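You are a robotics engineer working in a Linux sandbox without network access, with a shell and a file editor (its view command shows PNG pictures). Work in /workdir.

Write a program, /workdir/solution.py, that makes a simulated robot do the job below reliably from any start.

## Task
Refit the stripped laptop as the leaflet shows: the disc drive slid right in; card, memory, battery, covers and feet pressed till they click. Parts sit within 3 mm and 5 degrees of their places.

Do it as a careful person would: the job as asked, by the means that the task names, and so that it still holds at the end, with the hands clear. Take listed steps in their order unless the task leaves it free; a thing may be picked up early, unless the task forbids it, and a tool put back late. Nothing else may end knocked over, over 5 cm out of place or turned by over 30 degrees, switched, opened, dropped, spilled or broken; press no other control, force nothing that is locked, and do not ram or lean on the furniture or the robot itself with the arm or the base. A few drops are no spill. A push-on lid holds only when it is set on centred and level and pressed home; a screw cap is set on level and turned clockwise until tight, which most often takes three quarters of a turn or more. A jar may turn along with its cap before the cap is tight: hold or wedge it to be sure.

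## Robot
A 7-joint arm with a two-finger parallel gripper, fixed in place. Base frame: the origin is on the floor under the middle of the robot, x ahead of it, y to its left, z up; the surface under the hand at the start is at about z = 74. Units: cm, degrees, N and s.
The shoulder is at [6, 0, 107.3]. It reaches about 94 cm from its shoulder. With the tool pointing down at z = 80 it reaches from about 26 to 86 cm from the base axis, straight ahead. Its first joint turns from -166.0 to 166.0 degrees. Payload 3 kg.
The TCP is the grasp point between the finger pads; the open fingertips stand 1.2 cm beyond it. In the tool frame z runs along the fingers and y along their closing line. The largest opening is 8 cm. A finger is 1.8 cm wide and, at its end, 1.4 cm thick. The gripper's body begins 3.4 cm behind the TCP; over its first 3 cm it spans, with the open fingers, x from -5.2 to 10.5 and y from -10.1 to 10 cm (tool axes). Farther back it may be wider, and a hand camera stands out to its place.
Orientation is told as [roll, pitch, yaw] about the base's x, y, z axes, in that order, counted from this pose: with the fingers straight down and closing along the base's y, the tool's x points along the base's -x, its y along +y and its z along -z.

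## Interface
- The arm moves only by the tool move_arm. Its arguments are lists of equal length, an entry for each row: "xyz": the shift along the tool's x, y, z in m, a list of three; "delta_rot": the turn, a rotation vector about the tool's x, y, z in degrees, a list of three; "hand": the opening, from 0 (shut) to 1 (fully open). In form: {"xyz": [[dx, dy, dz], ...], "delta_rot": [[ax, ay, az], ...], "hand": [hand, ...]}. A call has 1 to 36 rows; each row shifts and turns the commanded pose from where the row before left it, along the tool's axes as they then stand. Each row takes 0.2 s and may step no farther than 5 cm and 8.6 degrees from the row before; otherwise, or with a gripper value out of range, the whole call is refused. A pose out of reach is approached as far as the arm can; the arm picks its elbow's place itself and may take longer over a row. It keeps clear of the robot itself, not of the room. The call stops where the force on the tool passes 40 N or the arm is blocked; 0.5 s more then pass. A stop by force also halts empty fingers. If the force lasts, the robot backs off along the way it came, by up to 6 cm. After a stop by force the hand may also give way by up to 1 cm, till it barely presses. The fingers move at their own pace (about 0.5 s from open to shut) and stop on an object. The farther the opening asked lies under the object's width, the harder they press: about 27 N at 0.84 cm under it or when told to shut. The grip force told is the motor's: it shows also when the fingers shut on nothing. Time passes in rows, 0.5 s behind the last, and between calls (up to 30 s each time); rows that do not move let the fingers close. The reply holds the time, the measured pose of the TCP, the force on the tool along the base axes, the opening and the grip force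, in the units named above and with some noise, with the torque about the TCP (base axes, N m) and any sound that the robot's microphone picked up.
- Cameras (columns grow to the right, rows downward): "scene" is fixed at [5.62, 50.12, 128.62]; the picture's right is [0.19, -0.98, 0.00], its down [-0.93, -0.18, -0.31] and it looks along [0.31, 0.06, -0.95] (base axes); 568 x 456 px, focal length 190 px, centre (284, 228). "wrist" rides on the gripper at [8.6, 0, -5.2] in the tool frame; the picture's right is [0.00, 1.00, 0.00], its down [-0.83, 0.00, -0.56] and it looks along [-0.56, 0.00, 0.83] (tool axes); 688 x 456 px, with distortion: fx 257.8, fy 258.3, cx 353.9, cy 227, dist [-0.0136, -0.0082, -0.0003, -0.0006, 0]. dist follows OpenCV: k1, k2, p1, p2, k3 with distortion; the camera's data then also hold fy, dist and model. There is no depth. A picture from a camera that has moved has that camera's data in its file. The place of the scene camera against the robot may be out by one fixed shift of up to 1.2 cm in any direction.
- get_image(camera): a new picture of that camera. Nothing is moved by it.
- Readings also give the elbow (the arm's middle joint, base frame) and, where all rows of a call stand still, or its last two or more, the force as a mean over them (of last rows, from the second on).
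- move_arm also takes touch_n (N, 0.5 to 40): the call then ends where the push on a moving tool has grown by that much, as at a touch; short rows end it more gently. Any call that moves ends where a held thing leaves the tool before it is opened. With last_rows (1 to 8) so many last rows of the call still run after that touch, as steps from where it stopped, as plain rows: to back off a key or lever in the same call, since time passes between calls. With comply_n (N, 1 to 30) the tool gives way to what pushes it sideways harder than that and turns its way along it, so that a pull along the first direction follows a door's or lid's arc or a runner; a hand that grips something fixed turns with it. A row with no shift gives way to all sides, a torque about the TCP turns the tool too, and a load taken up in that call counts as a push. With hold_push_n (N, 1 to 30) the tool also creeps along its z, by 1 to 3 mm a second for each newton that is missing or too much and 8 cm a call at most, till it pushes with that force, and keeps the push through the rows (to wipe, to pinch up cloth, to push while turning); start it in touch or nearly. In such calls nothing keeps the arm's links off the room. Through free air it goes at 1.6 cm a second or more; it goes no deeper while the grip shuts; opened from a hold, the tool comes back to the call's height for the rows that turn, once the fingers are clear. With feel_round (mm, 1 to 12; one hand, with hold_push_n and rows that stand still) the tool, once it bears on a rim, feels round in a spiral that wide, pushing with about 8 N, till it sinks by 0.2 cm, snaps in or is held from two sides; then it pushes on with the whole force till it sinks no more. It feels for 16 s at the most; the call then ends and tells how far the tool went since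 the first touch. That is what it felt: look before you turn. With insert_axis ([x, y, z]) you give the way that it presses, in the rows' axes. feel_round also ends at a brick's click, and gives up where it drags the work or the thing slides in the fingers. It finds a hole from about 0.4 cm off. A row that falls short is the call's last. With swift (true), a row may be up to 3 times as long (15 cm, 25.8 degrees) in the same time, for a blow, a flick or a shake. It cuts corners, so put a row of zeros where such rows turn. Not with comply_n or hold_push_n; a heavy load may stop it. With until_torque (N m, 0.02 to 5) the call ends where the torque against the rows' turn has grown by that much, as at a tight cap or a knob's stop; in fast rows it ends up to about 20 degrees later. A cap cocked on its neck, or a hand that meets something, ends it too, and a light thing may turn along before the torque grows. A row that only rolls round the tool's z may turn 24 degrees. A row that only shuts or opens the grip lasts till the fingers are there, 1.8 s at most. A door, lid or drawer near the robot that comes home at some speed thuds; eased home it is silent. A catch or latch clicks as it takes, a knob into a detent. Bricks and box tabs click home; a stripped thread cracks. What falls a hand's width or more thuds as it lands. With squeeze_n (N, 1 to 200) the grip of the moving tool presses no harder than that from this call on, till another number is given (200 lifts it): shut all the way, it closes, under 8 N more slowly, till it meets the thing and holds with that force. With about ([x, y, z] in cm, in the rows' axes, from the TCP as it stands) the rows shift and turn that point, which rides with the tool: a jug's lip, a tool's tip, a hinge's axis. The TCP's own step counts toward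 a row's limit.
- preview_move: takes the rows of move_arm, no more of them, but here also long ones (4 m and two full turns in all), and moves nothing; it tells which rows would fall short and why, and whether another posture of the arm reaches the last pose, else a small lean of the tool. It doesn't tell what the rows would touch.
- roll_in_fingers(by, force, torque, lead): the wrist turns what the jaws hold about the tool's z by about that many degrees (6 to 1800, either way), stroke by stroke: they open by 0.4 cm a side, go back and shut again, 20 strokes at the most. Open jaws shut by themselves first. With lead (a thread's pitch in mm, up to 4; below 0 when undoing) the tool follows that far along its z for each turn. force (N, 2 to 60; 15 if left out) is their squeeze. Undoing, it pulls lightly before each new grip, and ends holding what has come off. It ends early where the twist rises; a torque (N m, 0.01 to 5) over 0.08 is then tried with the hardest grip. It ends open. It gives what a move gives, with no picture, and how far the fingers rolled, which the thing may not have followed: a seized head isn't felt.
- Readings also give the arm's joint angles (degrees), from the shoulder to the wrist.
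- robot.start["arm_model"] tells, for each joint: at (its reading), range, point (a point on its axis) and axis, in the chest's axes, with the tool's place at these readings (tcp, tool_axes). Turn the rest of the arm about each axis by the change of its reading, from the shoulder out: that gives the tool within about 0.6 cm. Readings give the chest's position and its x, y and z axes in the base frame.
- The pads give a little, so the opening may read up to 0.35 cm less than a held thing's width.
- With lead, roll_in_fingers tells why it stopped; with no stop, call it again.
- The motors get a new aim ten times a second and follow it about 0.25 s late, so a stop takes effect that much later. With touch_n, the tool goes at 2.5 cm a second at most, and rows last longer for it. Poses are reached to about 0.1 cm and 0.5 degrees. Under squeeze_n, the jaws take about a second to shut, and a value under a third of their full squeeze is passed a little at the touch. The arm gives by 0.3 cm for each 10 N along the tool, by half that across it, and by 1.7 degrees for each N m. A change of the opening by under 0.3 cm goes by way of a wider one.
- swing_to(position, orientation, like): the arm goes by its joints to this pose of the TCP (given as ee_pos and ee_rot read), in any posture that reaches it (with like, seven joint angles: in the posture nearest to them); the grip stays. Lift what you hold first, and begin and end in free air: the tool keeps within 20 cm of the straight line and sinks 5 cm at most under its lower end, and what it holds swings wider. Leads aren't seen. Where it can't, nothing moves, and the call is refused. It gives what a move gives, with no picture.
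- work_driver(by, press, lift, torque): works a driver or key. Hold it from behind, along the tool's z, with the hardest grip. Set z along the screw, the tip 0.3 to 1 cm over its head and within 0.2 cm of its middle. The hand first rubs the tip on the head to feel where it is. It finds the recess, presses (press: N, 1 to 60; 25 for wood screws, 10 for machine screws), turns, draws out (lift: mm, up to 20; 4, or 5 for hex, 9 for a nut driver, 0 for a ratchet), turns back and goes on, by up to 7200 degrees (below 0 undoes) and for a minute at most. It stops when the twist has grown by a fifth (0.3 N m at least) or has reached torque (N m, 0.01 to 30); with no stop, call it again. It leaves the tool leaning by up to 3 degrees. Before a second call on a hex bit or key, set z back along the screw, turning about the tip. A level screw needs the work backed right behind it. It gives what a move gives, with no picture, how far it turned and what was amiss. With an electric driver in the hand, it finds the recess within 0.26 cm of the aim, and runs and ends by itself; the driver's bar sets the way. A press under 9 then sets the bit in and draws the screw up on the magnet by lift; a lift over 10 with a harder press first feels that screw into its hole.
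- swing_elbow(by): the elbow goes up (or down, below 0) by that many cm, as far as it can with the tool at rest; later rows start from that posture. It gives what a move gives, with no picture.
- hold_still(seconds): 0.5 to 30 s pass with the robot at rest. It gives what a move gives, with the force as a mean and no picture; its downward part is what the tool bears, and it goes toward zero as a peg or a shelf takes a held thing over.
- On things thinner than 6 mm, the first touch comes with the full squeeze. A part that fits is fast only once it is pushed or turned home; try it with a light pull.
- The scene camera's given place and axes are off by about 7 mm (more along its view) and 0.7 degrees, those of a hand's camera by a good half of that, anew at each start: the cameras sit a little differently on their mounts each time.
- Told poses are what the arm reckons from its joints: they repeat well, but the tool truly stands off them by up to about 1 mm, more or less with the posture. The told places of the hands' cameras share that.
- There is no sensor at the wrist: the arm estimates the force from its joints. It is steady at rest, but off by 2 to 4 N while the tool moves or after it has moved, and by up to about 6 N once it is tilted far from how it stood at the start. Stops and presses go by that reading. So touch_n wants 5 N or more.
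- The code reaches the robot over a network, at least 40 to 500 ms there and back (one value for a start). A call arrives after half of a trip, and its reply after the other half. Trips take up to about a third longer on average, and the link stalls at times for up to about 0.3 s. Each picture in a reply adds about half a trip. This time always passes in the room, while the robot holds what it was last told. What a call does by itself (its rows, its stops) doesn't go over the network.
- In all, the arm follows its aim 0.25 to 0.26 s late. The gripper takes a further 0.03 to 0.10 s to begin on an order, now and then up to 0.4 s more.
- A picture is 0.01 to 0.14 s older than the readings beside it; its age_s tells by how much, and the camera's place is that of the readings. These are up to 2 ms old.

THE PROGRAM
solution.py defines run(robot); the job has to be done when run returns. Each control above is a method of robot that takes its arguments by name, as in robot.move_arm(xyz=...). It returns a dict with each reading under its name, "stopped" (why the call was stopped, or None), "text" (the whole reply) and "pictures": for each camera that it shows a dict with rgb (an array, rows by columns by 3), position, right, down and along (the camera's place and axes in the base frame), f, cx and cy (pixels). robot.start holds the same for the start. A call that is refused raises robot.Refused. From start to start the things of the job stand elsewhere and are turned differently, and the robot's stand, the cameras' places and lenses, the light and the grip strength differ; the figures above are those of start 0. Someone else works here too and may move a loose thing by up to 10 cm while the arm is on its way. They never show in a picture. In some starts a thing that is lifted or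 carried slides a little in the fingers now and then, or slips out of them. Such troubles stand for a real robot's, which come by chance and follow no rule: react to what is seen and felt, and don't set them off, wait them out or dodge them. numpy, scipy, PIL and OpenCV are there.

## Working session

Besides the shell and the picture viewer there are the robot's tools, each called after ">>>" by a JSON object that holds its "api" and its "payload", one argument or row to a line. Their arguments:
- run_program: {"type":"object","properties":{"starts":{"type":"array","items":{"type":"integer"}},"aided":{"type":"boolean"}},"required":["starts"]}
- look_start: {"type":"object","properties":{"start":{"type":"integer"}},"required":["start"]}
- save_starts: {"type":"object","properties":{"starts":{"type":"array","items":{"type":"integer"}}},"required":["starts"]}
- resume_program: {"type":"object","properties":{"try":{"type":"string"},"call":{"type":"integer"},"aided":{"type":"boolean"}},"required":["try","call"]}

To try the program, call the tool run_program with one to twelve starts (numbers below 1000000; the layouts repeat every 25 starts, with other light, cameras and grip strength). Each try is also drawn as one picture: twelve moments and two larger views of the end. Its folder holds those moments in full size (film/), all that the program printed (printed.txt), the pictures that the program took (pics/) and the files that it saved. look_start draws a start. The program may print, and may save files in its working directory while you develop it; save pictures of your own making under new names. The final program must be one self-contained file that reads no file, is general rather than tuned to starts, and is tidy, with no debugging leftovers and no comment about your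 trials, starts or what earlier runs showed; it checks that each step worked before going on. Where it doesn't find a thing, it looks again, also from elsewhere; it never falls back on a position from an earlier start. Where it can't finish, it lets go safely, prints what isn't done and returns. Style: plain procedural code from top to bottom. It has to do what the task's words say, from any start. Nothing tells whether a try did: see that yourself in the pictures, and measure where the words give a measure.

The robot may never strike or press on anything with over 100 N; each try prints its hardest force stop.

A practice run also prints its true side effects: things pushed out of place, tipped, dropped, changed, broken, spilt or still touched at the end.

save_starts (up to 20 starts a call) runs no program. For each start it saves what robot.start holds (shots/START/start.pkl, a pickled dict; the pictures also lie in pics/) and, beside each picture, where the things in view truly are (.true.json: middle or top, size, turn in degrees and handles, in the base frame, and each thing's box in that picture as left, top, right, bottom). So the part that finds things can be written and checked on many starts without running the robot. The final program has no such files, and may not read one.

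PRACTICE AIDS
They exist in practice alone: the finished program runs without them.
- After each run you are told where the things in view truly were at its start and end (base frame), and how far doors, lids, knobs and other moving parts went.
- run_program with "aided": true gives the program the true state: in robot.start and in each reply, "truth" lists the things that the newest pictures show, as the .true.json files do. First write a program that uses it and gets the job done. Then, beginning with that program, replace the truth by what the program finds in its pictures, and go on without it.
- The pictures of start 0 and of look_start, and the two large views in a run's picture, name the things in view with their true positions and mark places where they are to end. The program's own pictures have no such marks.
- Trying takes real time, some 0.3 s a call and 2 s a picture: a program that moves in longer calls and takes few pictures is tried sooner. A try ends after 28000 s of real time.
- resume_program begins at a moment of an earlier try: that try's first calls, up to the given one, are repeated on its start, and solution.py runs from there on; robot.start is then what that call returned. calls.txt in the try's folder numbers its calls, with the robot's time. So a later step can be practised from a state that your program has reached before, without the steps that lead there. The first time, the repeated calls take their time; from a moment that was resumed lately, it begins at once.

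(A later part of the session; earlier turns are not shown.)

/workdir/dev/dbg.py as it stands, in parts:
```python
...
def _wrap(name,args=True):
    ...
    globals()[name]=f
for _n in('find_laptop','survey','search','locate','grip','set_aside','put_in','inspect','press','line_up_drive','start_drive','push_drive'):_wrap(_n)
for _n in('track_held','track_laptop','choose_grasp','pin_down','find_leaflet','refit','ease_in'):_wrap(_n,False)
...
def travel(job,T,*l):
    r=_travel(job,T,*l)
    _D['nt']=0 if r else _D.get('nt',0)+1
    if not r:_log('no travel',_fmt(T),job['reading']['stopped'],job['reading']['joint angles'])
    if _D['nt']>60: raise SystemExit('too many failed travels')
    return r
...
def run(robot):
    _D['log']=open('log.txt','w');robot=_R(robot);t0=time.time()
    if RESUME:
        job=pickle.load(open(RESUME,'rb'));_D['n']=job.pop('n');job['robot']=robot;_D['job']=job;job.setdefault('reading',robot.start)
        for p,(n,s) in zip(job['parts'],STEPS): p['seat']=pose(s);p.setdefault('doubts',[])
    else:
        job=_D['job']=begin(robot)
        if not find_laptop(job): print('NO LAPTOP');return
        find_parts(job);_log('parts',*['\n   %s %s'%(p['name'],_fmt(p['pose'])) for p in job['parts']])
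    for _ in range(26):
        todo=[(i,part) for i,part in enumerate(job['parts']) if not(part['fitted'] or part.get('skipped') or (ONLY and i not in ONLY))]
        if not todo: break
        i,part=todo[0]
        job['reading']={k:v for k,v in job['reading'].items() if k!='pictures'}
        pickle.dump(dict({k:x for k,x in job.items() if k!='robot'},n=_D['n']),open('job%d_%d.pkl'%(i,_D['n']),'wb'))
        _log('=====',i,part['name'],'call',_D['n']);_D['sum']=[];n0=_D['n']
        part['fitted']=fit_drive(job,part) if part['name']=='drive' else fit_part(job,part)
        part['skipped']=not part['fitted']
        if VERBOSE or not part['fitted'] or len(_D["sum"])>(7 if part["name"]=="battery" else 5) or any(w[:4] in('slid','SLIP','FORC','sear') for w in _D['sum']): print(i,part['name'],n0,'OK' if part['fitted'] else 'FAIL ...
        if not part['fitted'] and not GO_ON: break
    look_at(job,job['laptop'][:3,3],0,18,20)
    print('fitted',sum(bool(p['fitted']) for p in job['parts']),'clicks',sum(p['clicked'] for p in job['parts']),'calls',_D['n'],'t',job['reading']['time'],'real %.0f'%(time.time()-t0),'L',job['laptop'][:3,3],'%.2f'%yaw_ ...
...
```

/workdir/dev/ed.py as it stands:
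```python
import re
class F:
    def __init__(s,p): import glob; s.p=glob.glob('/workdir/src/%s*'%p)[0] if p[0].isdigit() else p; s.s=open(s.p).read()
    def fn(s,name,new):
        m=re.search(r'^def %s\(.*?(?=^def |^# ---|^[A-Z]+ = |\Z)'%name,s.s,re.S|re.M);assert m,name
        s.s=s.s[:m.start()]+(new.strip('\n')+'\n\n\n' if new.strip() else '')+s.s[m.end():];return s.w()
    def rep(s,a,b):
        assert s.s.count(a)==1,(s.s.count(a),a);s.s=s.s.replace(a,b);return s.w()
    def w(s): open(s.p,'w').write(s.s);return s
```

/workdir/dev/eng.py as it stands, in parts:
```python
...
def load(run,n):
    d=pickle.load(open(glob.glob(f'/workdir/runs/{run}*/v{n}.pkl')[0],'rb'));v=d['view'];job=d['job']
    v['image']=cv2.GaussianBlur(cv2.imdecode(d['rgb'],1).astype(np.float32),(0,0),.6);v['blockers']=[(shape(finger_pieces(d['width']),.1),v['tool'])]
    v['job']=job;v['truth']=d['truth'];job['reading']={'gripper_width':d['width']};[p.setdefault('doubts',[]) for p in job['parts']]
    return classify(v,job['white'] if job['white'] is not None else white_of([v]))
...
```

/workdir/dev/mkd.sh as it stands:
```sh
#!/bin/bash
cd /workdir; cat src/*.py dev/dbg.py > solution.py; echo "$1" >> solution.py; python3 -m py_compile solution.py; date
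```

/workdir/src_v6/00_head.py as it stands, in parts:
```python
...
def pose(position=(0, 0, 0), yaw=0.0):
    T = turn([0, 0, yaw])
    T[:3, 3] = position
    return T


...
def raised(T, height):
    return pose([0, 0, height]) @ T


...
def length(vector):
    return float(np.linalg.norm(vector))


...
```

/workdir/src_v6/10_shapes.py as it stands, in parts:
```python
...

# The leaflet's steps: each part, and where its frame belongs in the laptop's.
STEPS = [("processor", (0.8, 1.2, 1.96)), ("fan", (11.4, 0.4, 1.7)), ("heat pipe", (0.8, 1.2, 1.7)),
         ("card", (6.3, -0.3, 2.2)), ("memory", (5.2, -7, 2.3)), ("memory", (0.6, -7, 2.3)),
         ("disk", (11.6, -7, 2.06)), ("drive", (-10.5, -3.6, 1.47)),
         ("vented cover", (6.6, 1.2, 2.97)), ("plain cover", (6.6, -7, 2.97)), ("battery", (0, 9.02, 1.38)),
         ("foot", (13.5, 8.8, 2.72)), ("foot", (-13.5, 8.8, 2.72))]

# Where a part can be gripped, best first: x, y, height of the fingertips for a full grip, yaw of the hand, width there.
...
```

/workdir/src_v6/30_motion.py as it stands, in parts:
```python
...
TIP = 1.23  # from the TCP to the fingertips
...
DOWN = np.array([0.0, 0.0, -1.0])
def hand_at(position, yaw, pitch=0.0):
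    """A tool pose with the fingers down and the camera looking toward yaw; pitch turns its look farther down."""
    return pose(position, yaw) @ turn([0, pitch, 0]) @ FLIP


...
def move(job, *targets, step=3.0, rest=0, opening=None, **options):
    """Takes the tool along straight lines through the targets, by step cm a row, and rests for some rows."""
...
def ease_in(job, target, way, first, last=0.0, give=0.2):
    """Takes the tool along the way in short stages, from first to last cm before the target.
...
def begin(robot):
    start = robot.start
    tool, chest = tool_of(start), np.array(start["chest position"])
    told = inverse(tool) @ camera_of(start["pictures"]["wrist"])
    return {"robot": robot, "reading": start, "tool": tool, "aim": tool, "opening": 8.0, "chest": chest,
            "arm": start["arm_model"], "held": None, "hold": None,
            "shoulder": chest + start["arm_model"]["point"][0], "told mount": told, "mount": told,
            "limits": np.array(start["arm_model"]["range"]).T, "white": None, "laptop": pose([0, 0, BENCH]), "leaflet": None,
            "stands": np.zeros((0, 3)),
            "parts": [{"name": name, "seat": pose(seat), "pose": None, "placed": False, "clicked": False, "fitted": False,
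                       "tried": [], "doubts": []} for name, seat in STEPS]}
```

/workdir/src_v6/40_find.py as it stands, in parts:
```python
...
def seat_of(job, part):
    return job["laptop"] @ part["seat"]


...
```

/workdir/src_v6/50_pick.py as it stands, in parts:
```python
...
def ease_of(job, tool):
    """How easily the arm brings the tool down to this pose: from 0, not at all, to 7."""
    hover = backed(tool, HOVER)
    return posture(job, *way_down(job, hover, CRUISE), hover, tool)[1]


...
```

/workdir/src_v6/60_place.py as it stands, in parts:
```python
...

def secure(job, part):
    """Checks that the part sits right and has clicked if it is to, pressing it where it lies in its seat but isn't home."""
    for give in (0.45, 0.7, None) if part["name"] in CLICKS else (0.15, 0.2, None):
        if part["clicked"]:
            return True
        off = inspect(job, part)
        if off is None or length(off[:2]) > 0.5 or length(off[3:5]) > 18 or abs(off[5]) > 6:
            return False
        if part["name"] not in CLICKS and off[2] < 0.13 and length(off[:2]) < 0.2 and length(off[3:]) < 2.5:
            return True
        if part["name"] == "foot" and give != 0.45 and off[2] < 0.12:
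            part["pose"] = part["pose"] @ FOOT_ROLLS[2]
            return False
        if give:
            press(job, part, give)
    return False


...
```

View /workdir/dev/a.png

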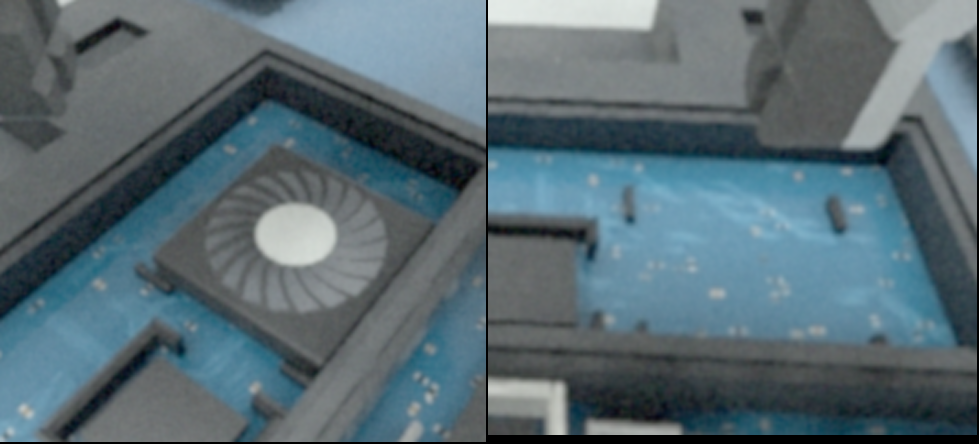

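```bash
cd /workdir && cat > /tmp/e.py <<'E'
exec(open('dev/ed.py').read())
F('10').rep('''# The leaflet's steps: each part, and where its frame belongs in the laptop's.
STEPS = [("processor", (0.8, 1.2, 1.96)), ("fan", (11.4, 0.4, 1.7)), ("heat pipe", (0.8, 1.2, 1.7)),
         ("card", (6.3, -0.3, 2.2)), ("memory", (5.2, -7, 2.3)), ("memory", (0.6, -7, 2.3)),
         ("disk", (11.6, -7, 2.06)), ("drive", (-10.5, -3.6, 1.47)),
         ("vented cover", (6.6, 1.2, 2.97)), ("plain cover", (6.6, -7, 2.97)), ("battery", (0, 9.02, 1.38)),
         ("foot", (13.5, 8.8, 2.72)), ("foot", (-13.5, 8.8, 2.72))]
''','''# The leaflet's steps: each part, and its pose in the laptop's frame.
STEPS = [("processor", pose([0.8, 1.2, 1.96])), ("fan", pose([11.4, 0.4, 1.7])), ("heat pipe", pose([0.8, 1.2, 1.7], 0.5)),
         ("card", pose([6.3, -0.3, 2.2])), ("memory", pose([5.2, -7, 2.3])), ("memory", pose([0.6, -7, 2.3])),
         ("disk", pose([11.6, -7, 2.06])), ("drive", pose([-10.5, -3.6, 1.47])),
         ("vented cover", pose([6.6, 1.2, 2.97])), ("plain cover", pose([6.6, -7, 2.97])),
         ("battery", pose([0, 9.02, 1.38])), ("foot", pose([13.5, 8.8, 2.72])), ("foot", pose([-13.5, 8.8, 2.72]))]
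''')
F('30').rep('"seat": pose(seat)','"seat": seat')
F('60').rep('''def secure(job, part):''','''def bed_fins(job, part):
    """Tells by touch whether the heat pipe's fins are right down, after rubbing them off the fan's guides if need be."""
    tools = [seat_of(job, part) @ hand_at([10.7, 2.0, 1.18 + TIP], yaw) for yaw in (90, -90)]
    tool = max(tools, key=lambda tool: ease_of(job, tool))
    if not travel(job, tool) or not move(job, rest=2, opening=0):
        return False
    if ease_in(job, tool, DOWN, 0.7, -0.15, give=0.15) > 0.14:
        move(job, pose(0.35 * job["laptop"][:3, 1]) @ raised(tool, -0.1), step=0.06, rest=2)
    height = job["tool"][2, 3] - tool[2, 3]
    move(job, job["tool"], raised(job["tool"], 2.5), step=0.5)
    return height < 0.24


def secure(job, part):''').rep('''length(off[3:]) < 2.5:
            return True''','''length(off[3:]) < 2.5:
            return part["name"] != "heat pipe" or bed_fins(job, part)''')
F('dev/dbg.py').rep("p['seat']=pose(s)","p['seat']=s").rep("'inspect','press','line_up_drive','start_drive','push_drive'):_wrap(_n)","'inspect','press','bed_fins','line_up_drive','start_drive','push_drive'):_wrap(_n)")
E
python3 /tmp/e.py; python3 - <<'E'
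import pickle
j=pickle.load(open('/workdir/runs/050_start512/job3_151.pkl','rb'));j['parts'][2]['fitted']=False
pickle.dump(j,open('/tmp/j512.pkl','wb'))
E
dev/mkd.sh "LIMIT=1500;GO_ON=False;VERBOSE=True;ONLY=[2];RESUME='/tmp/j512.pkl'"
```

```text
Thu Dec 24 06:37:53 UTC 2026
```

>>> {"api": "resume_program", "payload": {
  "try": "050_start512",
  "call": 151
}}

```text
start 512: the program ran to its end; ended at 319 s after 43 calls; force stops 0; side effects: none; picture: runs/051_start512/film.png
truly, at the start (base frame, cm): laptop processor middle [46.9, 18.6, 75.5], turned -45.0 degrees; heat pipe middle [27.2, 77.1, 75.9], turned -45.0 degrees; laptop fan middle [52.2, 13.3, 75.8], turned -45.0 degrees; small solid-state disk middle [63.6, 15.2, 75.7], turned 45.0 degrees; slim disc drive middle [13.7, 59.1, 76.2], turned -45.0 degrees; wireless card middle [58.8, 9.1, 75.1], turned -43.0 degrees; laptop memory stick middle [52.5, 23.8, 75.4], turned -33.0 degrees; laptop memory stick middle [60.7, 22.4, 75.3], turned -53.0 degrees; long battery pack middle [2.7, 81.5, 74.9], turned 37.0 degrees; vented bay cover middle [23.7, 68.8, 75.8], turned -47.0 degrees; plain bay cover middle [69.1, 32.0, 75.8], turned -45.0 degrees; push-in foot middle [50.0, 54.7, 74.8], turned 10.0 degrees; push-in foot middle [52.0, 5.5, 74.8], turned 86.0 degrees; stripped laptop middle [38.5, 44.2, 75.6], turned -45.0 degrees
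truly, at the end (base frame, cm): laptop processor middle [40.0, 44.4, 76.1], turned -45.0 degrees; heat pipe middle [44.2, 41.3, 76.3], turned -45.0 degrees; laptop fan middle [46.8, 36.4, 76.2], turned -45.0 degrees; small solid-state disk middle [63.6, 15.2, 75.7], turned 45.0 degrees; slim disc drive middle [13.7, 59.1, 76.2], turned -45.0 degrees; wireless card middle [58.8, 9.1, 75.1], turned -43.0 degrees; laptop memory stick middle [52.5, 23.8, 75.4], turned -33.0 degrees; laptop memory stick middle [60.7, 22.4, 75.3], turned -53.0 degrees; long battery pack middle [2.7, 81.5, 74.9], turned 37.0 degrees; vented bay cover middle [23.7, 68.9, 75.8], turned -47.0 degrees; plain bay cover middle [69.1, 32.0, 75.8], turned -45.0 degrees; push-in foot middle [50.0, 54.7, 74.8], turned 10.0 degrees; push-in foot middle [52.0, 5.5, 74.8], turned 86.0 degrees; stripped laptop middle [38.5, 44.2, 75.6], turned -45.0 degrees; leaflet middle [66.8, 62.5, 87.3], turned -54.0 degrees
2 heat pipe 151 OK insp:0.1,-0.01,0.16,0.68,-2.1,-2.5 pres insp:0.03,0.05,0.05,0.91,-0.03,-0.6
fitted 3 clicks 0 calls 194 t 318.4 real 107 L [38.52 44.18 74.03] -44.99
```

```bash
cd /workdir && grep -A22 -e "-> inspect" runs/051_start512/log.txt | cut -c1-120
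```

```text
-> inspect [ 0.1  -0.01  0.16  0.68 -2.09 -2.48]
press heat pipe 0.15
  #159 mo t270 [ 0.83  1.19  7.48  0.2  -0.2   0.56] F [0.2 0.4 0.6] w 0.0
  #160 mo t272 [ 0.9   1.19  4.72  0.2  -0.2   0.56] F [-0.9  0.1  0.6] w 0.0
  #161 mo t273 [ 0.87  1.22  4.49  0.2  -0.2   0.56] F [0.2 1.3 1.2] w 0.0
  #162 mo t274 [ 0.9   1.22  4.24  0.2  -0.2   0.56] F [-0.  -0.6  1.2] w 0.0
  #163 mo t275 [ 0.87  1.27  4.1   0.2  -0.2   0.56] F [-1.4  0.   5.9] w 0.0
  ease_in [0.9  1.19 4.08 0.   0.   0.5 ] (np.float64(0.6566610208573707), -0.15, 0.15) left 0.02
  #164 mo t277 [ 0.8   1.27  4.1   0.2  -0.2   0.56] F [0.3 1.4 4.2] w 0.0
  #165 mo t278 [ 0.96  1.21  4.11  0.2  -0.2   0.56] F [-3.   0.6  3.6] w 0.0
  #166 mo t279 [ 0.89  1.48  4.03  0.1  -0.2   0.56] F [-0.4 -2.   3.7] w 0.0
  #167 mo t281 [ 0.7   1.4   4.02  0.2  -0.2   0.56] F [2.3 0.8 3.1] w 0.0
  #168 mo t282 [ 0.55  1.14  4.05  0.2  -0.2   0.56] F [-0.5  3.6  1.5] w 0.0
  #169 mo t283 [ 0.76  0.98  4.04  0.2  -0.1   0.56] F [-3.2  2.9  1.5] w 0.0
  #170 mo t285 [ 0.79  1.17  4.06  0.1  -0.2   0.56] F [-1.6 -1.6  3. ] w 0.0
  #171 mo t287 [ 0.76  1.17  6.6   0.2  -0.2   0.56] F [-0.4  0.4 -2.3] w 0.0
-> press None
inspect heat pipe
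  #172 mo t288 [ 0.8   1.16  7.52  0.2  -0.2   0.56] F [ 0.4  0.5 -1.9] w 0.0
  #174 mo t291 [ 5.9   1.87  7.51 -0.2   0.1  42.36] F [-2.   1.   1.6] w 7.99
  #177 mo t296 [  5.9    1.88   7.51  -0.     0.2  142.36] F [-0.6  0.3  0. ] w 7.99
  laptop [38.52 44.18 74.03] -44.99 s 0.49 (v175,v178) 0.7666922394051393
  pin heat pipe ([ 0.88  1.26  1.79  1.44 -0.29 -0.51],0.66) (v175,v178)
--
-> inspect [ 0.03  0.05  0.05  0.91 -0.03 -0.6 ]
bed_fins heat pipe
  #180 mo t303 [11.49  3.3   7.52 -0.    0.2  90.49] F [-1.3  1.3  0.6] w 0.0
  #181 mo t304 [11.52  3.34  4.81 -0.    0.2  90.49] F [-0.2  2.9  0.6] w 0.0
  #182 mo t305 [11.52  3.34  4.82 -0.    0.2  90.49] F [-0.2  2.6 -0.4] w 0.0
  #183 mo t306 [11.4   3.3   4.81 -0.    0.2  90.49] F [-0.7  2.3 -0.1] w 0.0
  #184 mo t307 [11.53  3.25  4.83 -0.    0.2  90.49] F [-1.5  1.9  0.7] w 0.0
  #185 mo t308 [11.53  3.18  4.56 -0.    0.2  90.49] F [-0.3  1.3  1.2] w 0.0
  #186 mo t309 [11.53  3.2   4.32 -0.    0.2  90.49] F [-0.8  1.4  1.2] w 0.0
  #187 mo t310 [11.53  3.22  4.11 -0.    0.2  90.49] F [-0.9  0.4  1.4] w 0.0
  #188 mo t312 [11.52  3.23  4.04  0.    0.1  90.49] F [-1.   1.   3.3] w 0.0
  ease_in [11.48  3.29  4.11  0.    0.   90.5 ] (0.7, -0.15) left -0.07
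  #189 mo t314 [11.53  3.23  6.51 -0.    0.2  90.49] F [-0.6  0.9 -1.6] w 0.0
-> bed_fins True
#190 mo t314 [11.51  3.2   7.41 -0.    0.2  90.49] F [-1.1  0.1 -0.2] w 0.0
#193 mo t318 [ 0.    0.04 18.04  0.19 20.   98.65] F [-1.4 -1.1 -1. ] w 7.99
```

```bash
cd /workdir && sed -i 's/hand_at(\[10.7, 2.0, 1.18 + TIP\]/hand_at([10.7, 2.0, 1.13 + TIP]/' src/60_place.py && dev/mkd.sh "LIMIT=1500;GO_ON=False;VERBOSE=True;ONLY=[2];RESUME='/tmp/j512.pkl'
_fp=fit_part
def fit_part(job,part): bed_fins(job,part);return _fp(job,part)"
```

```text
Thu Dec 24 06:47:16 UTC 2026
```

>>> {"api": "resume_program", "payload": {
  "try": "050_start512",
  "call": 151
}}

```text
start 512: the program ran to its end; ended at 296 s after 29 calls; force stops 0; side effects: none; picture: runs/052_start512/film.png
truly, at the start (base frame, cm): laptop processor middle [46.9, 18.6, 75.5], turned -45.0 degrees; heat pipe middle [27.2, 77.1, 75.9], turned -45.0 degrees; laptop fan middle [52.2, 13.3, 75.8], turned -45.0 degrees; small solid-state disk middle [63.6, 15.2, 75.7], turned 45.0 degrees; slim disc drive middle [13.7, 59.1, 76.2], turned -45.0 degrees; wireless card middle [58.8, 9.1, 75.1], turned -43.0 degrees; laptop memory stick middle [52.5, 23.8, 75.4], turned -33.0 degrees; laptop memory stick middle [60.7, 22.4, 75.3], turned -53.0 degrees; long battery pack middle [2.7, 81.5, 74.9], turned 37.0 degrees; vented bay cover middle [23.7, 68.8, 75.8], turned -47.0 degrees; plain bay cover middle [69.1, 32.0, 75.8], turned -45.0 degrees; push-in foot middle [50.0, 54.7, 74.8], turned 10.0 degrees; push-in foot middle [52.0, 5.5, 74.8], turned 86.0 degrees; stripped laptop middle [38.5, 44.2, 75.6], turned -45.0 degrees
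truly, at the end (base frame, cm): laptop processor middle [39.9, 44.4, 76.1], turned -45.0 degrees; heat pipe middle [44.1, 41.2, 76.3], turned -46.0 degrees; laptop fan middle [46.8, 36.4, 76.2], turned -45.0 degrees; small solid-state disk middle [63.6, 15.2, 75.7], turned 45.0 degrees; slim disc drive middle [13.7, 59.1, 76.2], turned -45.0 degrees; wireless card middle [58.8, 9.1, 75.1], turned -43.0 degrees; laptop memory stick middle [52.5, 23.8, 75.4], turned -33.0 degrees; laptop memory stick middle [60.7, 22.4, 75.3], turned -53.0 degrees; long battery pack middle [2.7, 81.5, 74.9], turned 37.0 degrees; vented bay cover middle [23.7, 68.9, 75.8], turned -47.0 degrees; plain bay cover middle [69.1, 32.0, 75.8], turned -45.0 degrees; push-in foot middle [50.0, 54.7, 74.8], turned 10.0 degrees; push-in foot middle [52.0, 5.5, 74.8], turned 86.0 degrees; stripped laptop middle [38.5, 44.2, 75.6], turned -45.0 degrees; leaflet middle [66.8, 62.5, 87.3], turned -54.0 degrees
2 heat pipe 151 OK insp:0.08,0.04,0.06,0.52,-0.77,-2.3
fitted 3 clicks 0 calls 180 t 295.3 real 67 L [38.54 44.19 74.02] -44.97
```

```bash
cd /workdir && grep -v -e "refit" runs/052_start512/log.txt | cut -c1-110
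```

```text
===== 2 heat pipe call 151
bed_fins heat pipe
  #153 mo t256 [11.49  3.26  7.54  0.    0.   90.57] F [-0.9 -0.3  1.2] w 0.0
  #154 mo t258 [11.49  3.25  4.7   0.    0.   90.57] F [0.4 0.7 0.4] w 0.0
  #155 mo t259 [11.49  3.33  4.79  0.    0.   90.57] F [ 0.7 -0.6  0. ] w 0.0
  #156 mo t260 [11.52  3.3   4.59  0.    0.   90.57] F [0.7 0.4 0.5] w 0.0
  #157 mo t262 [11.51  3.33  4.38  0.    0.   90.57] F [-1.3 -0.1  2.6] w 0.0
  #158 mo t263 [11.51  3.35  4.38 -0.1  -0.1  90.57] F [-0.6 -0.1  5.1] w 0.0
  ease_in [11.48  3.29  4.06  0.    0.   90.5 ] (0.7, -0.15) left 0.32
  #159 mo t265 [11.47  3.63  4.05  0.    0.   90.57] F [ 0.5 -0.5  3.7] w 0.0
  #160 mo t267 [11.49  3.64  6.46  0.    0.   90.57] F [-0.4 -0.1 -3.1] w 0.0
-> bed_fins True
inspect heat pipe
  #161 mo t268 [11.49  3.62  7.46  0.    0.   90.57] F [-0.8 -0.6 -1. ] w 0.0
  #163 mo t271 [ 5.95  1.91  7.53  0.   -0.3  42.27] F [-0.9  0.5 -0.6] w 7.99
  #166 mo t276 [  5.94   1.9    7.51  -0.1    0.1  142.37] F [-1.9  1.4  0.2] w 7.99
  laptop [38.54 44.19 74.02] -44.97 s 0.48 (v164,v167) 0.7601404746289644
  pin heat pipe ([ 0.88  1.28  1.72  1.48 -1.52 -2.38],0.63) (v164,v167)
-> inspect [ 0.08  0.04  0.06  0.52 -0.77 -2.3 ]
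bed_fins heat pipe
  #169 mo t282 [11.47  3.28  7.52 -0.1   0.2  90.47] F [-0.2  0.9  0.1] w 0.0
  #170 mo t284 [11.51  3.28  4.76 -0.1   0.2  90.47] F [-1.7 -0.7  1.6] w 0.0
  #171 mo t285 [11.52  3.26  4.47 -0.1   0.2  90.47] F [-0.9 -1.1  0.8] w 0.0
  #172 mo t286 [11.51  3.27  4.29 -0.1   0.2  90.47] F [-1.5 -0.1  1. ] w 0.0
  #173 mo t287 [11.52  3.28  4.09 -0.1   0.2  90.47] F [ 0.6  0.2 -0.1] w 0.0
  #174 mo t288 [11.52  3.29  4.04  0.    0.1  90.47] F [-0.3 -0.1  4.5] w 0.0
  ease_in [11.48  3.29  4.06  0.    0.   90.5 ] (0.7, -0.15) left -0.02
  #175 mo t290 [11.52  3.28  6.55 -0.1   0.1  90.47] F [ 0.   1.3 -0.2] w 0.0
-> bed_fins True
#176 mo t291 [11.52  3.25  7.45 -0.1   0.1  90.47] F [-0.6  0.4 -1.9] w 0.0
#179 mo t295 [-0.03 -0.01 18.    0.   20.   98.67] F [-0.2  0.2 -2.2] w 7.99
```

```bash
cd /workdir && dev/mkd.sh "LIMIT=2400;GO_ON=False;VERBOSE=False"
```

```text
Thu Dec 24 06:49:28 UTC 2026
```

>>> {"api": "run_program", "payload": {
  "starts": [516,517,518,519,520,521,522,523,524,525,530,534]
}}

```text
start 516: the program ran to its end; ended at 1264 s after 854 calls; force stops 2, the hardest at 40 N; side effects: none; picture: runs/053_start516/film.png
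truly, at the start (base frame, cm): laptop processor middle [35.3, -10.0, 74.5], turned -88.0 degrees; heat pipe middle [58.8, 45.3, 75.9], turned -90.0 degrees; laptop fan middle [31.3, -17.5, 75.8], turned -90.0 degrees; small solid-state disk middle [40.7, -24.2, 75.7], turned 0.0 degrees; slim disc drive middle [36.5, 42.1, 76.2], turned -90.0 degrees; wireless card middle [30.9, -23.7, 75.2], turned -89.0 degrees; laptop memory stick middle [42.4, -10.2, 75.4], turned -92.0 degrees; laptop memory stick middle [40.1, -16.4, 75.4], turned -96.0 degrees; long battery pack middle [44.7, 65.1, 74.9], turned 0.0 degrees; vented bay cover middle [49.7, 42.2, 75.8], turned -90.0 degrees; plain bay cover middle [56.5, -16.2, 75.8], turned -90.0 degrees; push-in foot middle [63.6, 20.2, 74.8], turned -32.0 degrees; push-in foot middle [49.0, -19.8, 75.1], turned -176.0 degrees; stripped laptop middle [43.5, 14.0, 75.6], turned -90.0 degrees; leaflet middle [78.1, 13.4, 87.3], turned -93.0 degrees
truly, at the end (base frame, cm): slim disc drive middle [39.8, 24.5, 76.1], turned -90.0 degrees; long battery pack middle [52.5, 14.0, 76.3], turned -90.0 degrees; vented bay cover middle [44.5, 7.4, 77.5], turned -90.0 degrees; plain bay cover middle [36.3, 7.4, 77.5], turned -90.0 degrees; push-in foot middle [52.1, 0.5, 77.5], turned 89.0 degrees; push-in foot middle [52.2, 27.5, 77.5], turned -91.0 degrees; stripped laptop middle [43.3, 14.0, 75.6], turned -90.0 degrees; leaflet middle [78.1, 13.4, 87.3], turned -93.0 degrees
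0 processor 40 OK grip SLIP#66 put_:False sear grip put_ insp:-0.02,0.04,0.01,0.62,0.33,-0.16
3 card 216 OK grip put_:False set_ grip put_ insp:-0.01,0.01,0.14,0.19,-0.18,0.01 snap pres
5 memory 344 OK grip put_ insp:-0.04,0.01,0.12,-0.02,0.48,-0.04 FORCE#392 snap pres
10 battery 579 OK sear grip put_ grip put_ insp:0.01,0.08,0.63,-0.17,-0.01,0.09 FORCE#686 pres insp:-0.03,0.26,0.02,-1,0.01,0.03 pres insp:-0.03,0.94,0.02,-1,0.01,0.59 grip put_ insp:0.01,0.01,0.58,-0.51,0.08,-0.02
fitted 13 clicks 8 calls 854 t 1264.0 real 1715 L [43.24 13.9  74.  ] -90.33

start 517: the program ran to its end; ended at 1331 s after 884 calls; force stops 4, the hardest at 40 N; side effects: none; picture: runs/053_start517/film.png
truly, at the start (base frame, cm): laptop processor middle [32.7, -10.3, 75.3], turned -90.0 degrees; heat pipe middle [58.8, 45.3, 75.9], turned -90.0 degrees; laptop fan middle [31.3, -17.5, 75.8], turned -90.0 degrees; small solid-state disk middle [40.6, -24.1, 75.7], turned 1.0 degrees; slim disc drive middle [33.2, 38.9, 76.2], turned 88.0 degrees; wireless card middle [32.8, -25.3, 75.1], turned -91.0 degrees; laptop memory stick middle [45.1, -11.0, 75.1], turned -106.0 degrees; laptop memory stick middle [40.7, -16.5, 75.4], turned -90.0 degrees; long battery pack middle [38.1, 62.1, 75.1], turned -19.0 degrees; vented bay cover middle [49.7, 42.2, 75.8], turned -90.0 degrees; plain bay cover middle [56.5, -16.2, 75.8], turned -90.0 degrees; push-in foot middle [28.4, 7.1, 74.8], turned 79.0 degrees; push-in foot middle [62.2, 7.1, 74.8], turned -141.0 degrees; stripped laptop middle [43.5, 14.0, 75.6], turned -90.0 degrees
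truly, at the end (base frame, cm): slim disc drive middle [39.8, 24.8, 76.1], turned -90.0 degrees; long battery pack middle [52.5, 14.2, 76.3], turned -90.0 degrees; vented bay cover middle [44.5, 7.7, 77.5], turned -90.0 degrees; plain bay cover middle [36.3, 7.7, 77.5], turned -90.0 degrees; push-in foot middle [52.1, 0.7, 77.5], turned 90.0 degrees; push-in foot middle [52.2, 27.7, 77.5], turned -90.0 degrees; stripped laptop middle [43.4, 14.3, 75.6], turned -90.0 degrees; leaflet middle [80.1, 9.9, 87.3], turned -86.0 degrees
0 processor 40 OK grip FORCE#76 put_ insp:-0.01,-0.02,0.01,1.1,0.24,-0.59
5 memory 288 OK FORCE#306 grip put_ insp:-0.01,-0.03,0.26,8.2,0.61,-0.12 pres insp:-0.01,0.05,0.26,8.8,0.71,0.12 pres insp:-0.11,0.1,0.27,8.6,0.74,0.41 grip put_ insp:-0.08,1.1,0.46,8.3,0.65,-0.51 grip put_ insp:-0.02,-0.01,0.12,0.02,0.42,-0.11
7 drive 551 OK FORCE#568 FORCE#571 line line star push
fitted 13 clicks 8 calls 884 t 1331.0 real 1711 L [43.32 14.21 74.04] -90.42

start 518: the program ran to its end; ended at 1181 s after 669 calls; force stops 1, the hardest at 40 N; side effects: none; picture: runs/053_start518/film.png
truly, at the start (base frame, cm): laptop processor middle [39.8, 18.3, 75.5], turned -38.0 degrees; heat pipe middle [20.1, 77.1, 75.9], turned -45.0 degrees; laptop fan middle [45.1, 13.3, 75.8], turned -45.0 degrees; small solid-state disk middle [56.3, 15.5, 75.7], turned 44.0 degrees; slim disc drive middle [3.0, 56.5, 76.2], turned -62.0 degrees; wireless card middle [48.7, 9.7, 74.5], turned -48.0 degrees; laptop memory stick middle [46.5, 25.2, 75.4], turned -45.0 degrees; laptop memory stick middle [51.3, 21.4, 75.4], turned -39.0 degrees; long battery pack middle [-4.8, 77.3, 75.1], turned -164.0 degrees; vented bay cover middle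 [15.3, 67.8, 75.8], turned -47.0 degrees; plain bay cover middle [62.0, 32.0, 75.8], turned -45.0 degrees; push-in foot middle [69.6, 45.9, 74.8], turned 145.0 degrees; push-in foot middle [49.6, 57.4, 74.8], turned -92.0 degrees; stripped laptop middle [31.5, 44.2, 75.6], turned -45.0 degrees
truly, at the end (base frame, cm): slim disc drive middle [21.4, 49.1, 76.1], turned -45.0 degrees; long battery pack middle [37.8, 50.6, 76.3], turned -45.0 degrees; vented bay cover middle [36.8, 40.3, 77.5], turned -45.0 degrees; plain bay cover middle [31.0, 34.6, 77.5], turned -45.0 degrees; push-in foot middle [47.1, 40.8, 77.5], turned -46.0 degrees; push-in foot middle [28.1, 60.0, 77.5], turned -45.0 degrees; stripped laptop middle [31.3, 44.2, 75.6], turned -45.0 degrees; leaflet middle [57.1, 72.4, 87.3], turned -43.0 degrees
7 drive 357 OK FORCE#371 line star push
fitted 13 clicks 8 calls 669 t 1180.2 real 1534 L [31.32 44.2  74.08] -45.26

start 519: the program ran to its end; ended at 1167 s after 690 calls; force stops 1, the hardest at 40 N; side effects: none; picture: runs/053_start519/film.png
truly, at the start (base frame, cm): laptop processor middle [44.2, 20.9, 75.3], turned -43.0 degrees; heat pipe middle [23.7, 80.6, 75.9], turned -45.0 degrees; laptop fan middle [49.0, 16.9, 75.8], turned -49.0 degrees; small solid-state disk middle [60.0, 18.7, 75.7], turned 45.0 degrees; slim disc drive middle [5.2, 66.2, 75.9], turned -139.0 degrees; wireless card middle [53.4, 11.4, 75.5], turned -47.0 degrees; laptop memory stick middle [50.0, 28.8, 75.4], turned -45.0 degrees; laptop memory stick middle [56.0, 26.7, 75.4], turned -32.0 degrees; long battery pack middle [-5.4, 76.6, 75.1], turned 66.0 degrees; vented bay cover middle [19.4, 72.1, 75.8], turned -45.0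 degrees; plain bay cover middle [64.9, 35.1, 75.8], turned -45.0 degrees; push-in foot middle [74.5, 22.2, 74.8], turned -173.0 degrees; push-in foot middle [53.8, 35.5, 75.1], turned 74.0 degrees; stripped laptop middle [35.0, 47.7, 75.6], turned -45.0 degrees
truly, at the end (base frame, cm): slim disc drive middle [25.0, 52.6, 76.1], turned -45.0 degrees; long battery pack middle [41.4, 54.2, 76.3], turned -45.0 degrees; vented bay cover middle [40.4, 43.9, 77.5], turned -45.0 degrees; plain bay cover middle [34.6, 38.1, 77.5], turned -45.0 degrees; push-in foot middle [50.7, 44.3, 77.5], turned 135.0 degrees; push-in foot middle [31.6, 63.5, 77.5], turned 135.0 degrees; stripped laptop middle [34.9, 47.7, 75.6], turned -45.0 degrees; leaflet middle [61.0, 74.6, 87.3], turned -47.0 degrees
10 battery 520 OK grip put_ grip put_ insp:-0.01,0.03,0.67,0.21,-0.34,-0.05 FORCE#615 snap pres
fitted 13 clicks 8 calls 690 t 1166.5 real 1575 L [34.91 47.71 74.  ] -45.10

start 520: the program ran to its end; ended at 1216 s after 721 calls; force stops 0; side effects: none; picture: runs/053_start520/film.png
truly, at the start (base frame, cm): laptop processor middle [51.1, 22.6, 75.5], turned -39.0 degrees; heat pipe middle [30.7, 80.6, 75.9], turned -45.0 degrees; laptop fan middle [55.7, 16.8, 75.8], turned -45.0 degrees; small solid-state disk middle [66.7, 19.1, 75.7], turned 48.0 degrees; slim disc drive middle [15.0, 58.4, 76.2], turned 38.0 degrees; wireless card middle [61.6, 11.4, 75.5], turned -42.0 degrees; laptop memory stick middle [57.7, 28.9, 75.4], turned -42.0 degrees; laptop memory stick middle [65.7, 27.7, 75.0], turned -49.0 degrees; long battery pack middle [9.4, 73.3, 75.2], turned 45.0 degrees; vented bay cover middle [26.5, 72.1, 75.8], turned -45.0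 degrees; plain bay cover middle [72.6, 35.6, 75.8], turned -45.0 degrees; push-in foot middle [68.2, 10.6, 74.8], turned -22.0 degrees; push-in foot middle [54.2, 63.1, 74.8], turned -95.0 degrees; stripped laptop middle [42.1, 47.7, 75.6], turned -45.0 degrees
truly, at the end (base frame, cm): slim disc drive middle [32.0, 52.8, 76.1], turned -45.0 degrees; long battery pack middle [48.4, 54.3, 76.3], turned -45.0 degrees; vented bay cover middle [47.4, 44.0, 77.5], turned -45.0 degrees; plain bay cover middle [41.6, 38.3, 77.5], turned -45.0 degrees; push-in foot middle [38.6, 63.7, 77.5], turned 135.0 degrees; push-in foot middle [57.7, 44.5, 77.5], turned -46.0 degrees; stripped laptop middle [41.9, 47.9, 75.6], turned -45.0 degrees; leaflet middle [71.1, 66.3, 87.3], turned -48.0 degrees
2 heat pipe 106 OK grip put_:False set_ grip put_ insp:-0.02,0.04,0.07,0.54,0.02,-0.31
fitted 13 clicks 8 calls 721 t 1215.5 real 1613 L [41.95 47.88 74.03] -45.10

start 521: the program ran to its end; ended at 1140 s after 676 calls; force stops 1, the hardest at 40 N; side effects: none; picture: runs/053_start521/film.png
truly, at the start (base frame, cm): laptop processor middle [31.2, -14.4, 75.5], turned -89.0 degrees; heat pipe middle [58.7, 40.3, 75.9], turned -90.0 degrees; laptop fan middle [31.3, -22.5, 75.8], turned -90.0 degrees; small solid-state disk middle [40.7, -29.2, 75.7], turned 0.0 degrees; slim disc drive middle [36.5, 37.1, 76.2], turned -90.0 degrees; wireless card middle [31.3, -30.0, 75.5], turned -90.0 degrees; laptop memory stick middle [40.1, -14.6, 75.4], turned -84.0 degrees; laptop memory stick middle [40.6, -21.9, 75.4], turned -99.0 degrees; long battery pack middle [36.1, 58.1, 75.1], turned -157.0 degrees; vented bay cover middle [49.7, 37.2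, 75.8], turned -90.0 degrees; plain bay cover middle [56.6, -21.5, 75.8], turned -92.0 degrees; push-in foot middle [33.0, -36.9, 74.8], turned -137.0 degrees; push-in foot middle [47.8, -18.9, 75.1], turned 180.0 degrees; stripped laptop middle [43.5, 9.0, 75.6], turned -90.0 degrees; leaflet middle [79.9, 13.6, 87.3], turned -90.0 degrees
truly, at the end (base frame, cm): slim disc drive middle [39.9, 19.7, 76.1], turned -90.0 degrees; long battery pack middle [52.6, 9.2, 76.3], turned -90.0 degrees; vented bay cover middle [44.6, 2.6, 77.5], turned -90.0 degrees; plain bay cover middle [36.4, 2.6, 77.5], turned -90.0 degrees; push-in foot middle [52.2, -4.3, 77.5], turned -90.0 degrees; push-in foot middle [52.3, 22.7, 77.5], turned -90.0 degrees; stripped laptop middle [43.4, 9.2, 75.6], turned -90.0 degrees; leaflet middle [79.9, 13.6, 87.3], turned -90.0 degrees
6 disk 319 OK grip FORCE#351 put_ insp:0,0.04,0.01,-0.04,-0.12,-0.16
fitted 13 clicks 8 calls 676 t 1138.9 real 1503 L [43.42  9.11 74.06] -90.32

start 522: the program ran to its end; ended at 1040 s after 672 calls; force stops 0; side effects: none; picture: runs/053_start522/film.png
truly, at the start (base frame, cm): laptop processor middle [42.8, 22.6, 75.5], turned -45.0 degrees; heat pipe middle [23.7, 80.6, 75.9], turned -45.0 degrees; laptop fan middle [48.6, 16.8, 75.8], turned -45.0 degrees; small solid-state disk middle [60.0, 18.7, 75.7], turned 45.0 degrees; slim disc drive middle [10.2, 62.6, 76.2], turned -45.0 degrees; wireless card middle [55.1, 12.8, 75.1], turned -40.0 degrees; laptop memory stick middle [48.3, 27.0, 75.4], turned -40.0 degrees; laptop memory stick middle [55.2, 24.6, 75.4], turned -70.0 degrees; long battery pack middle [-2.8, 77.7, 75.2], turned 15.0 degrees; vented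 bay cover middle [19.7, 72.9, 75.8], turned -48.0 degrees; plain bay cover middle [65.5, 35.6, 75.8], turned -45.0 degrees; push-in foot middle [47.3, 63.0, 74.8], turned -58.0 degrees; push-in foot middle [72.1, 25.1, 75.1], turned 23.0 degrees; stripped laptop middle [35.0, 47.7, 75.6], turned -45.0 degrees
truly, at the end (base frame, cm): slim disc drive middle [24.9, 52.7, 76.1], turned -45.0 degrees; long battery pack middle [41.4, 54.2, 76.3], turned -45.0 degrees; vented bay cover middle [40.4, 43.9, 77.5], turned -45.0 degrees; plain bay cover middle [34.6, 38.1, 77.5], turned -45.0 degrees; push-in foot middle [50.7, 44.4, 77.5], turned -45.0 degrees; push-in foot middle [31.6, 63.5, 77.5], turned 135.0 degrees; stripped laptop middle [34.9, 47.8, 75.6], turned -45.0 degrees; leaflet middle [62.8, 72.0, 87.3], turned -50.0 degrees
fitted 13 clicks 8 calls 672 t 1039.7 real 1470 L [34.84 47.76 74.  ] -45.06

start 523: the program ran to its end; ended at 970 s after 655 calls; force stops 0; side effects: none; picture: runs/053_start523/film.png
truly, at the start (base frame, cm): laptop processor middle [46.9, 18.6, 75.5], turned -45.0 degrees; heat pipe middle [27.2, 77.1, 75.9], turned -45.0 degrees; laptop fan middle [52.2, 13.3, 75.8], turned -45.0 degrees; small solid-state disk middle [63.6, 15.2, 75.7], turned 45.0 degrees; slim disc drive middle [13.7, 59.1, 76.2], turned -45.0 degrees; wireless card middle [57.2, 7.3, 75.5], turned -44.0 degrees; laptop memory stick middle [52.4, 24.5, 75.4], turned -47.0 degrees; laptop memory stick middle [58.8, 21.1, 75.4], turned -63.0 degrees; long battery pack middle [-0.4, 78.0, 75.3], turned 144.0 degrees; vented bay cover middle [23.0, 68.5, 75.8], turned -45.0 degrees; plain bay cover middle [69.1, 32.0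, 75.8], turned -45.0 degrees; push-in foot middle [51.5, 57.0, 74.8], turned 90.0 degrees; push-in foot middle [78.5, 21.8, 74.8], turned -39.0 degrees; stripped laptop middle [38.5, 44.2, 75.6], turned -45.0 degrees
truly, at the end (base frame, cm): slim disc drive middle [28.4, 49.2, 76.1], turned -45.0 degrees; long battery pack middle [44.8, 50.7, 76.3], turned -45.0 degrees; vented bay cover middle [43.9, 40.4, 77.5], turned -45.0 degrees; plain bay cover middle [38.0, 34.7, 77.5], turned -45.0 degrees; push-in foot middle [54.1, 40.9, 77.5], turned 134.0 degrees; stripped laptop middle [38.4, 44.3, 75.6], turned -45.0 degrees; leaflet middle [57.0, 75.3, 87.3], turned -44.0 degrees
11 foot 549 OK sear grip snap put_
fitted 13 clicks 8 calls 655 t 969.9 real 1375 L [38.44 44.22 74.07] -45.19

start 524: the program ran to its end; ended at 1138 s after 716 calls; force stops 0; side effects: none; picture: runs/053_start524/film.png
truly, at the start (base frame, cm): laptop processor middle [39.5, 26.2, 75.5], turned -46.0 degrees; heat pipe middle [20.1, 84.2, 75.9], turned -45.0 degrees; laptop fan middle [45.0, 21.0, 75.8], turned -43.0 degrees; small solid-state disk middle [56.5, 22.3, 75.7], turned 45.0 degrees; slim disc drive middle [6.6, 61.3, 76.2], turned 135.0 degrees; wireless card middle [50.5, 15.5, 75.5], turned -37.0 degrees; laptop memory stick middle [45.7, 31.3, 75.4], turned -37.0 degrees; laptop memory stick middle [53.2, 30.2, 75.3], turned -37.0 degrees; long battery pack middle [-5.5, 76.9, 75.2], turned -177.0 degrees; vented bay cover middle [15.9, 75.6, 75.8], turned -45.0 degrees; plain bay cover middle [62.0, 39.1, 75.8], turned -45.0 degrees; push-in foot middle [55.7, 50.3, 74.8], turned -95.0 degrees; push-in foot middle [65.3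, 47.9, 74.8], turned -29.0 degrees; stripped laptop middle [31.5, 51.3, 75.6], turned -45.0 degrees
truly, at the end (base frame, cm): slim disc drive middle [21.4, 56.3, 76.1], turned -45.0 degrees; long battery pack middle [37.8, 57.8, 76.3], turned -45.0 degrees; vented bay cover middle [36.9, 47.5, 77.5], turned -45.0 degrees; plain bay cover middle [31.1, 41.8, 77.5], turned -45.0 degrees; push-in foot middle [28.1, 67.2, 77.5], turned -45.0 degrees; push-in foot middle [47.1, 48.0, 77.5], turned 135.0 degrees; stripped laptop middle [31.4, 51.4, 75.6], turned -45.0 degrees; leaflet middle [52.6, 75.7, 87.3], turned -50.0 degrees
3 card 163 OK grip slid#186[0.19, 0.16, 3.54] put_ insp:-0.05,-0.01,0.16,-0.04,0.39,-0.37 snap pres
fitted 13 clicks 8 calls 716 t 1137.8 real 1499 L [31.44 51.43 74.04] -44.94

start 525: the program ran to its end; ended at 1226 s after 823 calls; force stops 0; side effects: none; picture: runs/053_start525/film.png
truly, at the start (base frame, cm): laptop processor middle [29.7, 22.6, 75.5], turned -56.0 degrees; heat pipe middle [9.5, 80.6, 75.9], turned -45.0 degrees; laptop fan middle [34.5, 16.8, 75.8], turned -45.0 degrees; small solid-state disk middle [45.9, 18.7, 75.7], turned 45.0 degrees; slim disc drive middle [-4.0, 62.6, 76.2], turned -45.0 degrees; wireless card middle [40.7, 12.2, 75.3], turned -48.0 degrees; laptop memory stick middle [36.0, 29.2, 75.4], turned -57.0 degrees; laptop memory stick middle [40.8, 25.2, 75.4], turned -33.0 degrees; long battery pack middle [-15.9, 78.2, 75.2], turned 130.0 degrees; vented bay cover middle [5.2, 72.0, 75.8], turned -49.0 degrees; plain bay cover middle [51.4, 35.6, 75.8], turned -45.0 degrees; push-in foot middle [59.0, 57.1, 74.8], turned 179.0 degrees; push-in foot middle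 [37.5, 5.7, 74.7], turned -64.0 degrees; stripped laptop middle [20.9, 47.7, 75.6], turned -45.0 degrees
truly, at the end (base frame, cm): slim disc drive middle [10.8, 52.7, 76.1], turned -45.0 degrees; long battery pack middle [27.2, 54.2, 76.3], turned -45.0 degrees; vented bay cover middle [26.2, 43.9, 77.5], turned -45.0 degrees; plain bay cover middle [20.4, 38.1, 77.5], turned -45.0 degrees; push-in foot middle [36.5, 44.3, 77.5], turned 133.0 degrees; push-in foot middle [17.5, 63.5, 77.5], turned -45.0 degrees; stripped laptop middle [20.7, 47.7, 75.6], turned -45.0 degrees; leaflet middle [42.2, 77.5, 87.3], turned -45.0 degrees
6 disk 302 OK grip slid#324[0.02, 0.25, -0.16] put_ insp:0.02,-0,0.02,0.15,0.02,0.12
10 battery 474 OK grip slid#500[0.07, 0.39, 0.12] put_ grip put_ insp:-0.01,0.03,0.63,-0.26,-0.41,-0.02 snap pres
12 foot 610 OK grip put_:False set_ grip put_:False set_ grip put_ insp:0.01,0.06,-0.09,2.2,1.6,1.2 pres insp:0.01,0.01,-0.06,2.4,-0.05,-0.53 grip put_:False set_
fitted 13 clicks 8 calls 823 t 1225.4 real 1770 L [20.57 47.68 74.02] -45.73

start 530: the program ran to its end; ended at 1028 s after 666 calls; force stops 0; side effects: none; picture: runs/053_start530/film.png
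truly, at the start (base frame, cm): laptop processor middle [43.8, 7.5, 75.5], turned -48.0 degrees; heat pipe middle [23.7, 66.5, 75.9], turned -45.0 degrees; laptop fan middle [48.6, 2.7, 75.8], turned -45.0 degrees; small solid-state disk middle [59.3, 4.4, 75.7], turned 41.0 degrees; slim disc drive middle [10.2, 48.5, 76.2], turned -45.0 degrees; wireless card middle [53.8, -2.3, 75.5], turned -46.0 degrees; laptop memory stick middle [48.6, 13.1, 75.4], turned -41.0 degrees; laptop memory stick middle [55.6, 10.7, 75.4], turned -45.0 degrees; long battery pack middle [-3.7, 65.1, 75.1], turned -101.0 degrees; vented bay cover middle [19.3, 58.2, 75.8], turned -44.0 degrees; plain bay cover middle [65.7, 21.5, 75.8], turned -48.0 degrees; push-in foot middle [52.5, 46.1, 74.8], turned -103.0 degrees; push-in foot middle [71.2, 36.5, 74.8], turned 122.0 degrees; stripped laptop middle [35.0, 33.6, 75.6], turned -45.0 degrees
truly, at the end (base frame, cm): slim disc drive middle [24.9, 38.6, 76.1], turned -45.0 degrees; long battery pack middle [41.3, 40.1, 76.3], turned -45.0 degrees; vented bay cover middle [40.3, 29.8, 77.5], turned -45.0 degrees; plain bay cover middle [34.5, 24.1, 77.5], turned -45.0 degrees; push-in foot middle [31.5, 49.5, 77.5], turned -45.0 degrees; push-in foot middle [50.6, 30.3, 77.5], turned -45.0 degrees; stripped laptop middle [34.8, 33.7, 75.6], turned -45.0 degrees; leaflet middle [59.9, 61.5, 87.3], turned -42.0 degrees
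10 battery 466 OK grip SLIP#487 put_:False sear grip put_ grip put_ insp:0.01,0.06,0.59,-0.07,-0.57,0.06 snap pres
fitted 13 clicks 8 calls 666 t 1027.1 real 1421 L [34.88 33.61 74.05] -45.40

start 534: the program ran to its end; ended at 1058 s after 684 calls; force stops 1, the hardest at 40 N; side effects: none; picture: runs/053_start534/film.png
truly, at the start (base frame, cm): laptop processor middle [33.2, 18.3, 75.5], turned -47.0 degrees; heat pipe middle [13.0, 77.1, 75.9], turned -45.0 degrees; laptop fan middle [38.1, 13.8, 75.8], turned -40.0 degrees; small solid-state disk middle [49.4, 15.2, 75.7], turned 45.0 degrees; slim disc drive middle [1.4, 56.9, 76.2], turned -137.0 degrees; wireless card middle [43.3, 8.0, 75.5], turned -45.0 degrees; laptop memory stick middle [42.1, 26.6, 75.4], turned -55.0 degrees; laptop memory stick middle [46.2, 23.3, 75.2], turned -44.0 degrees; long battery pack middle [-15.4, 73.6, 75.3], turned -48.0 degrees; vented bay cover middle [8.8, 68.5, 75.8], turned -45.0 degrees; plain bay cover middle [54.9, 32.0, 75.8], turned -45.0 degrees; push-in foot middle [44.1, 44.5, 74.8], turned -74.0 degrees; push-in foot middle [66.4, 42.6, 74.8], turned 6.0 degrees
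truly, at the end (base frame, cm): slim disc drive middle [14.3, 49.1, 76.1], turned -45.0 degrees; long battery pack middle [30.7, 50.6, 76.3], turned -45.0 degrees; vented bay cover middle [29.8, 40.3, 77.5], turned -45.0 degrees; plain bay cover middle [23.9, 34.5, 77.5], turned -45.0 degrees; push-in foot middle [21.0, 59.9, 77.5], turned -45.0 degrees; push-in foot middle [40.0, 40.8, 77.5], turned -47.0 degrees; stripped laptop middle [24.3, 44.2, 75.6], turned -45.0 degrees; leaflet middle [50.2, 67.0, 87.3], turned -42.0 degrees
5 memory 254 OK sear grip put_ insp:-0.01,0.06,0.1,-0.03,0.34,-0.17 snap pres
7 drive 354 OK FORCE#369 line line star push
fitted 13 clicks 8 calls 684 t 1057.9 real 1440 L [24.36 44.08 74.02] -45.19
```

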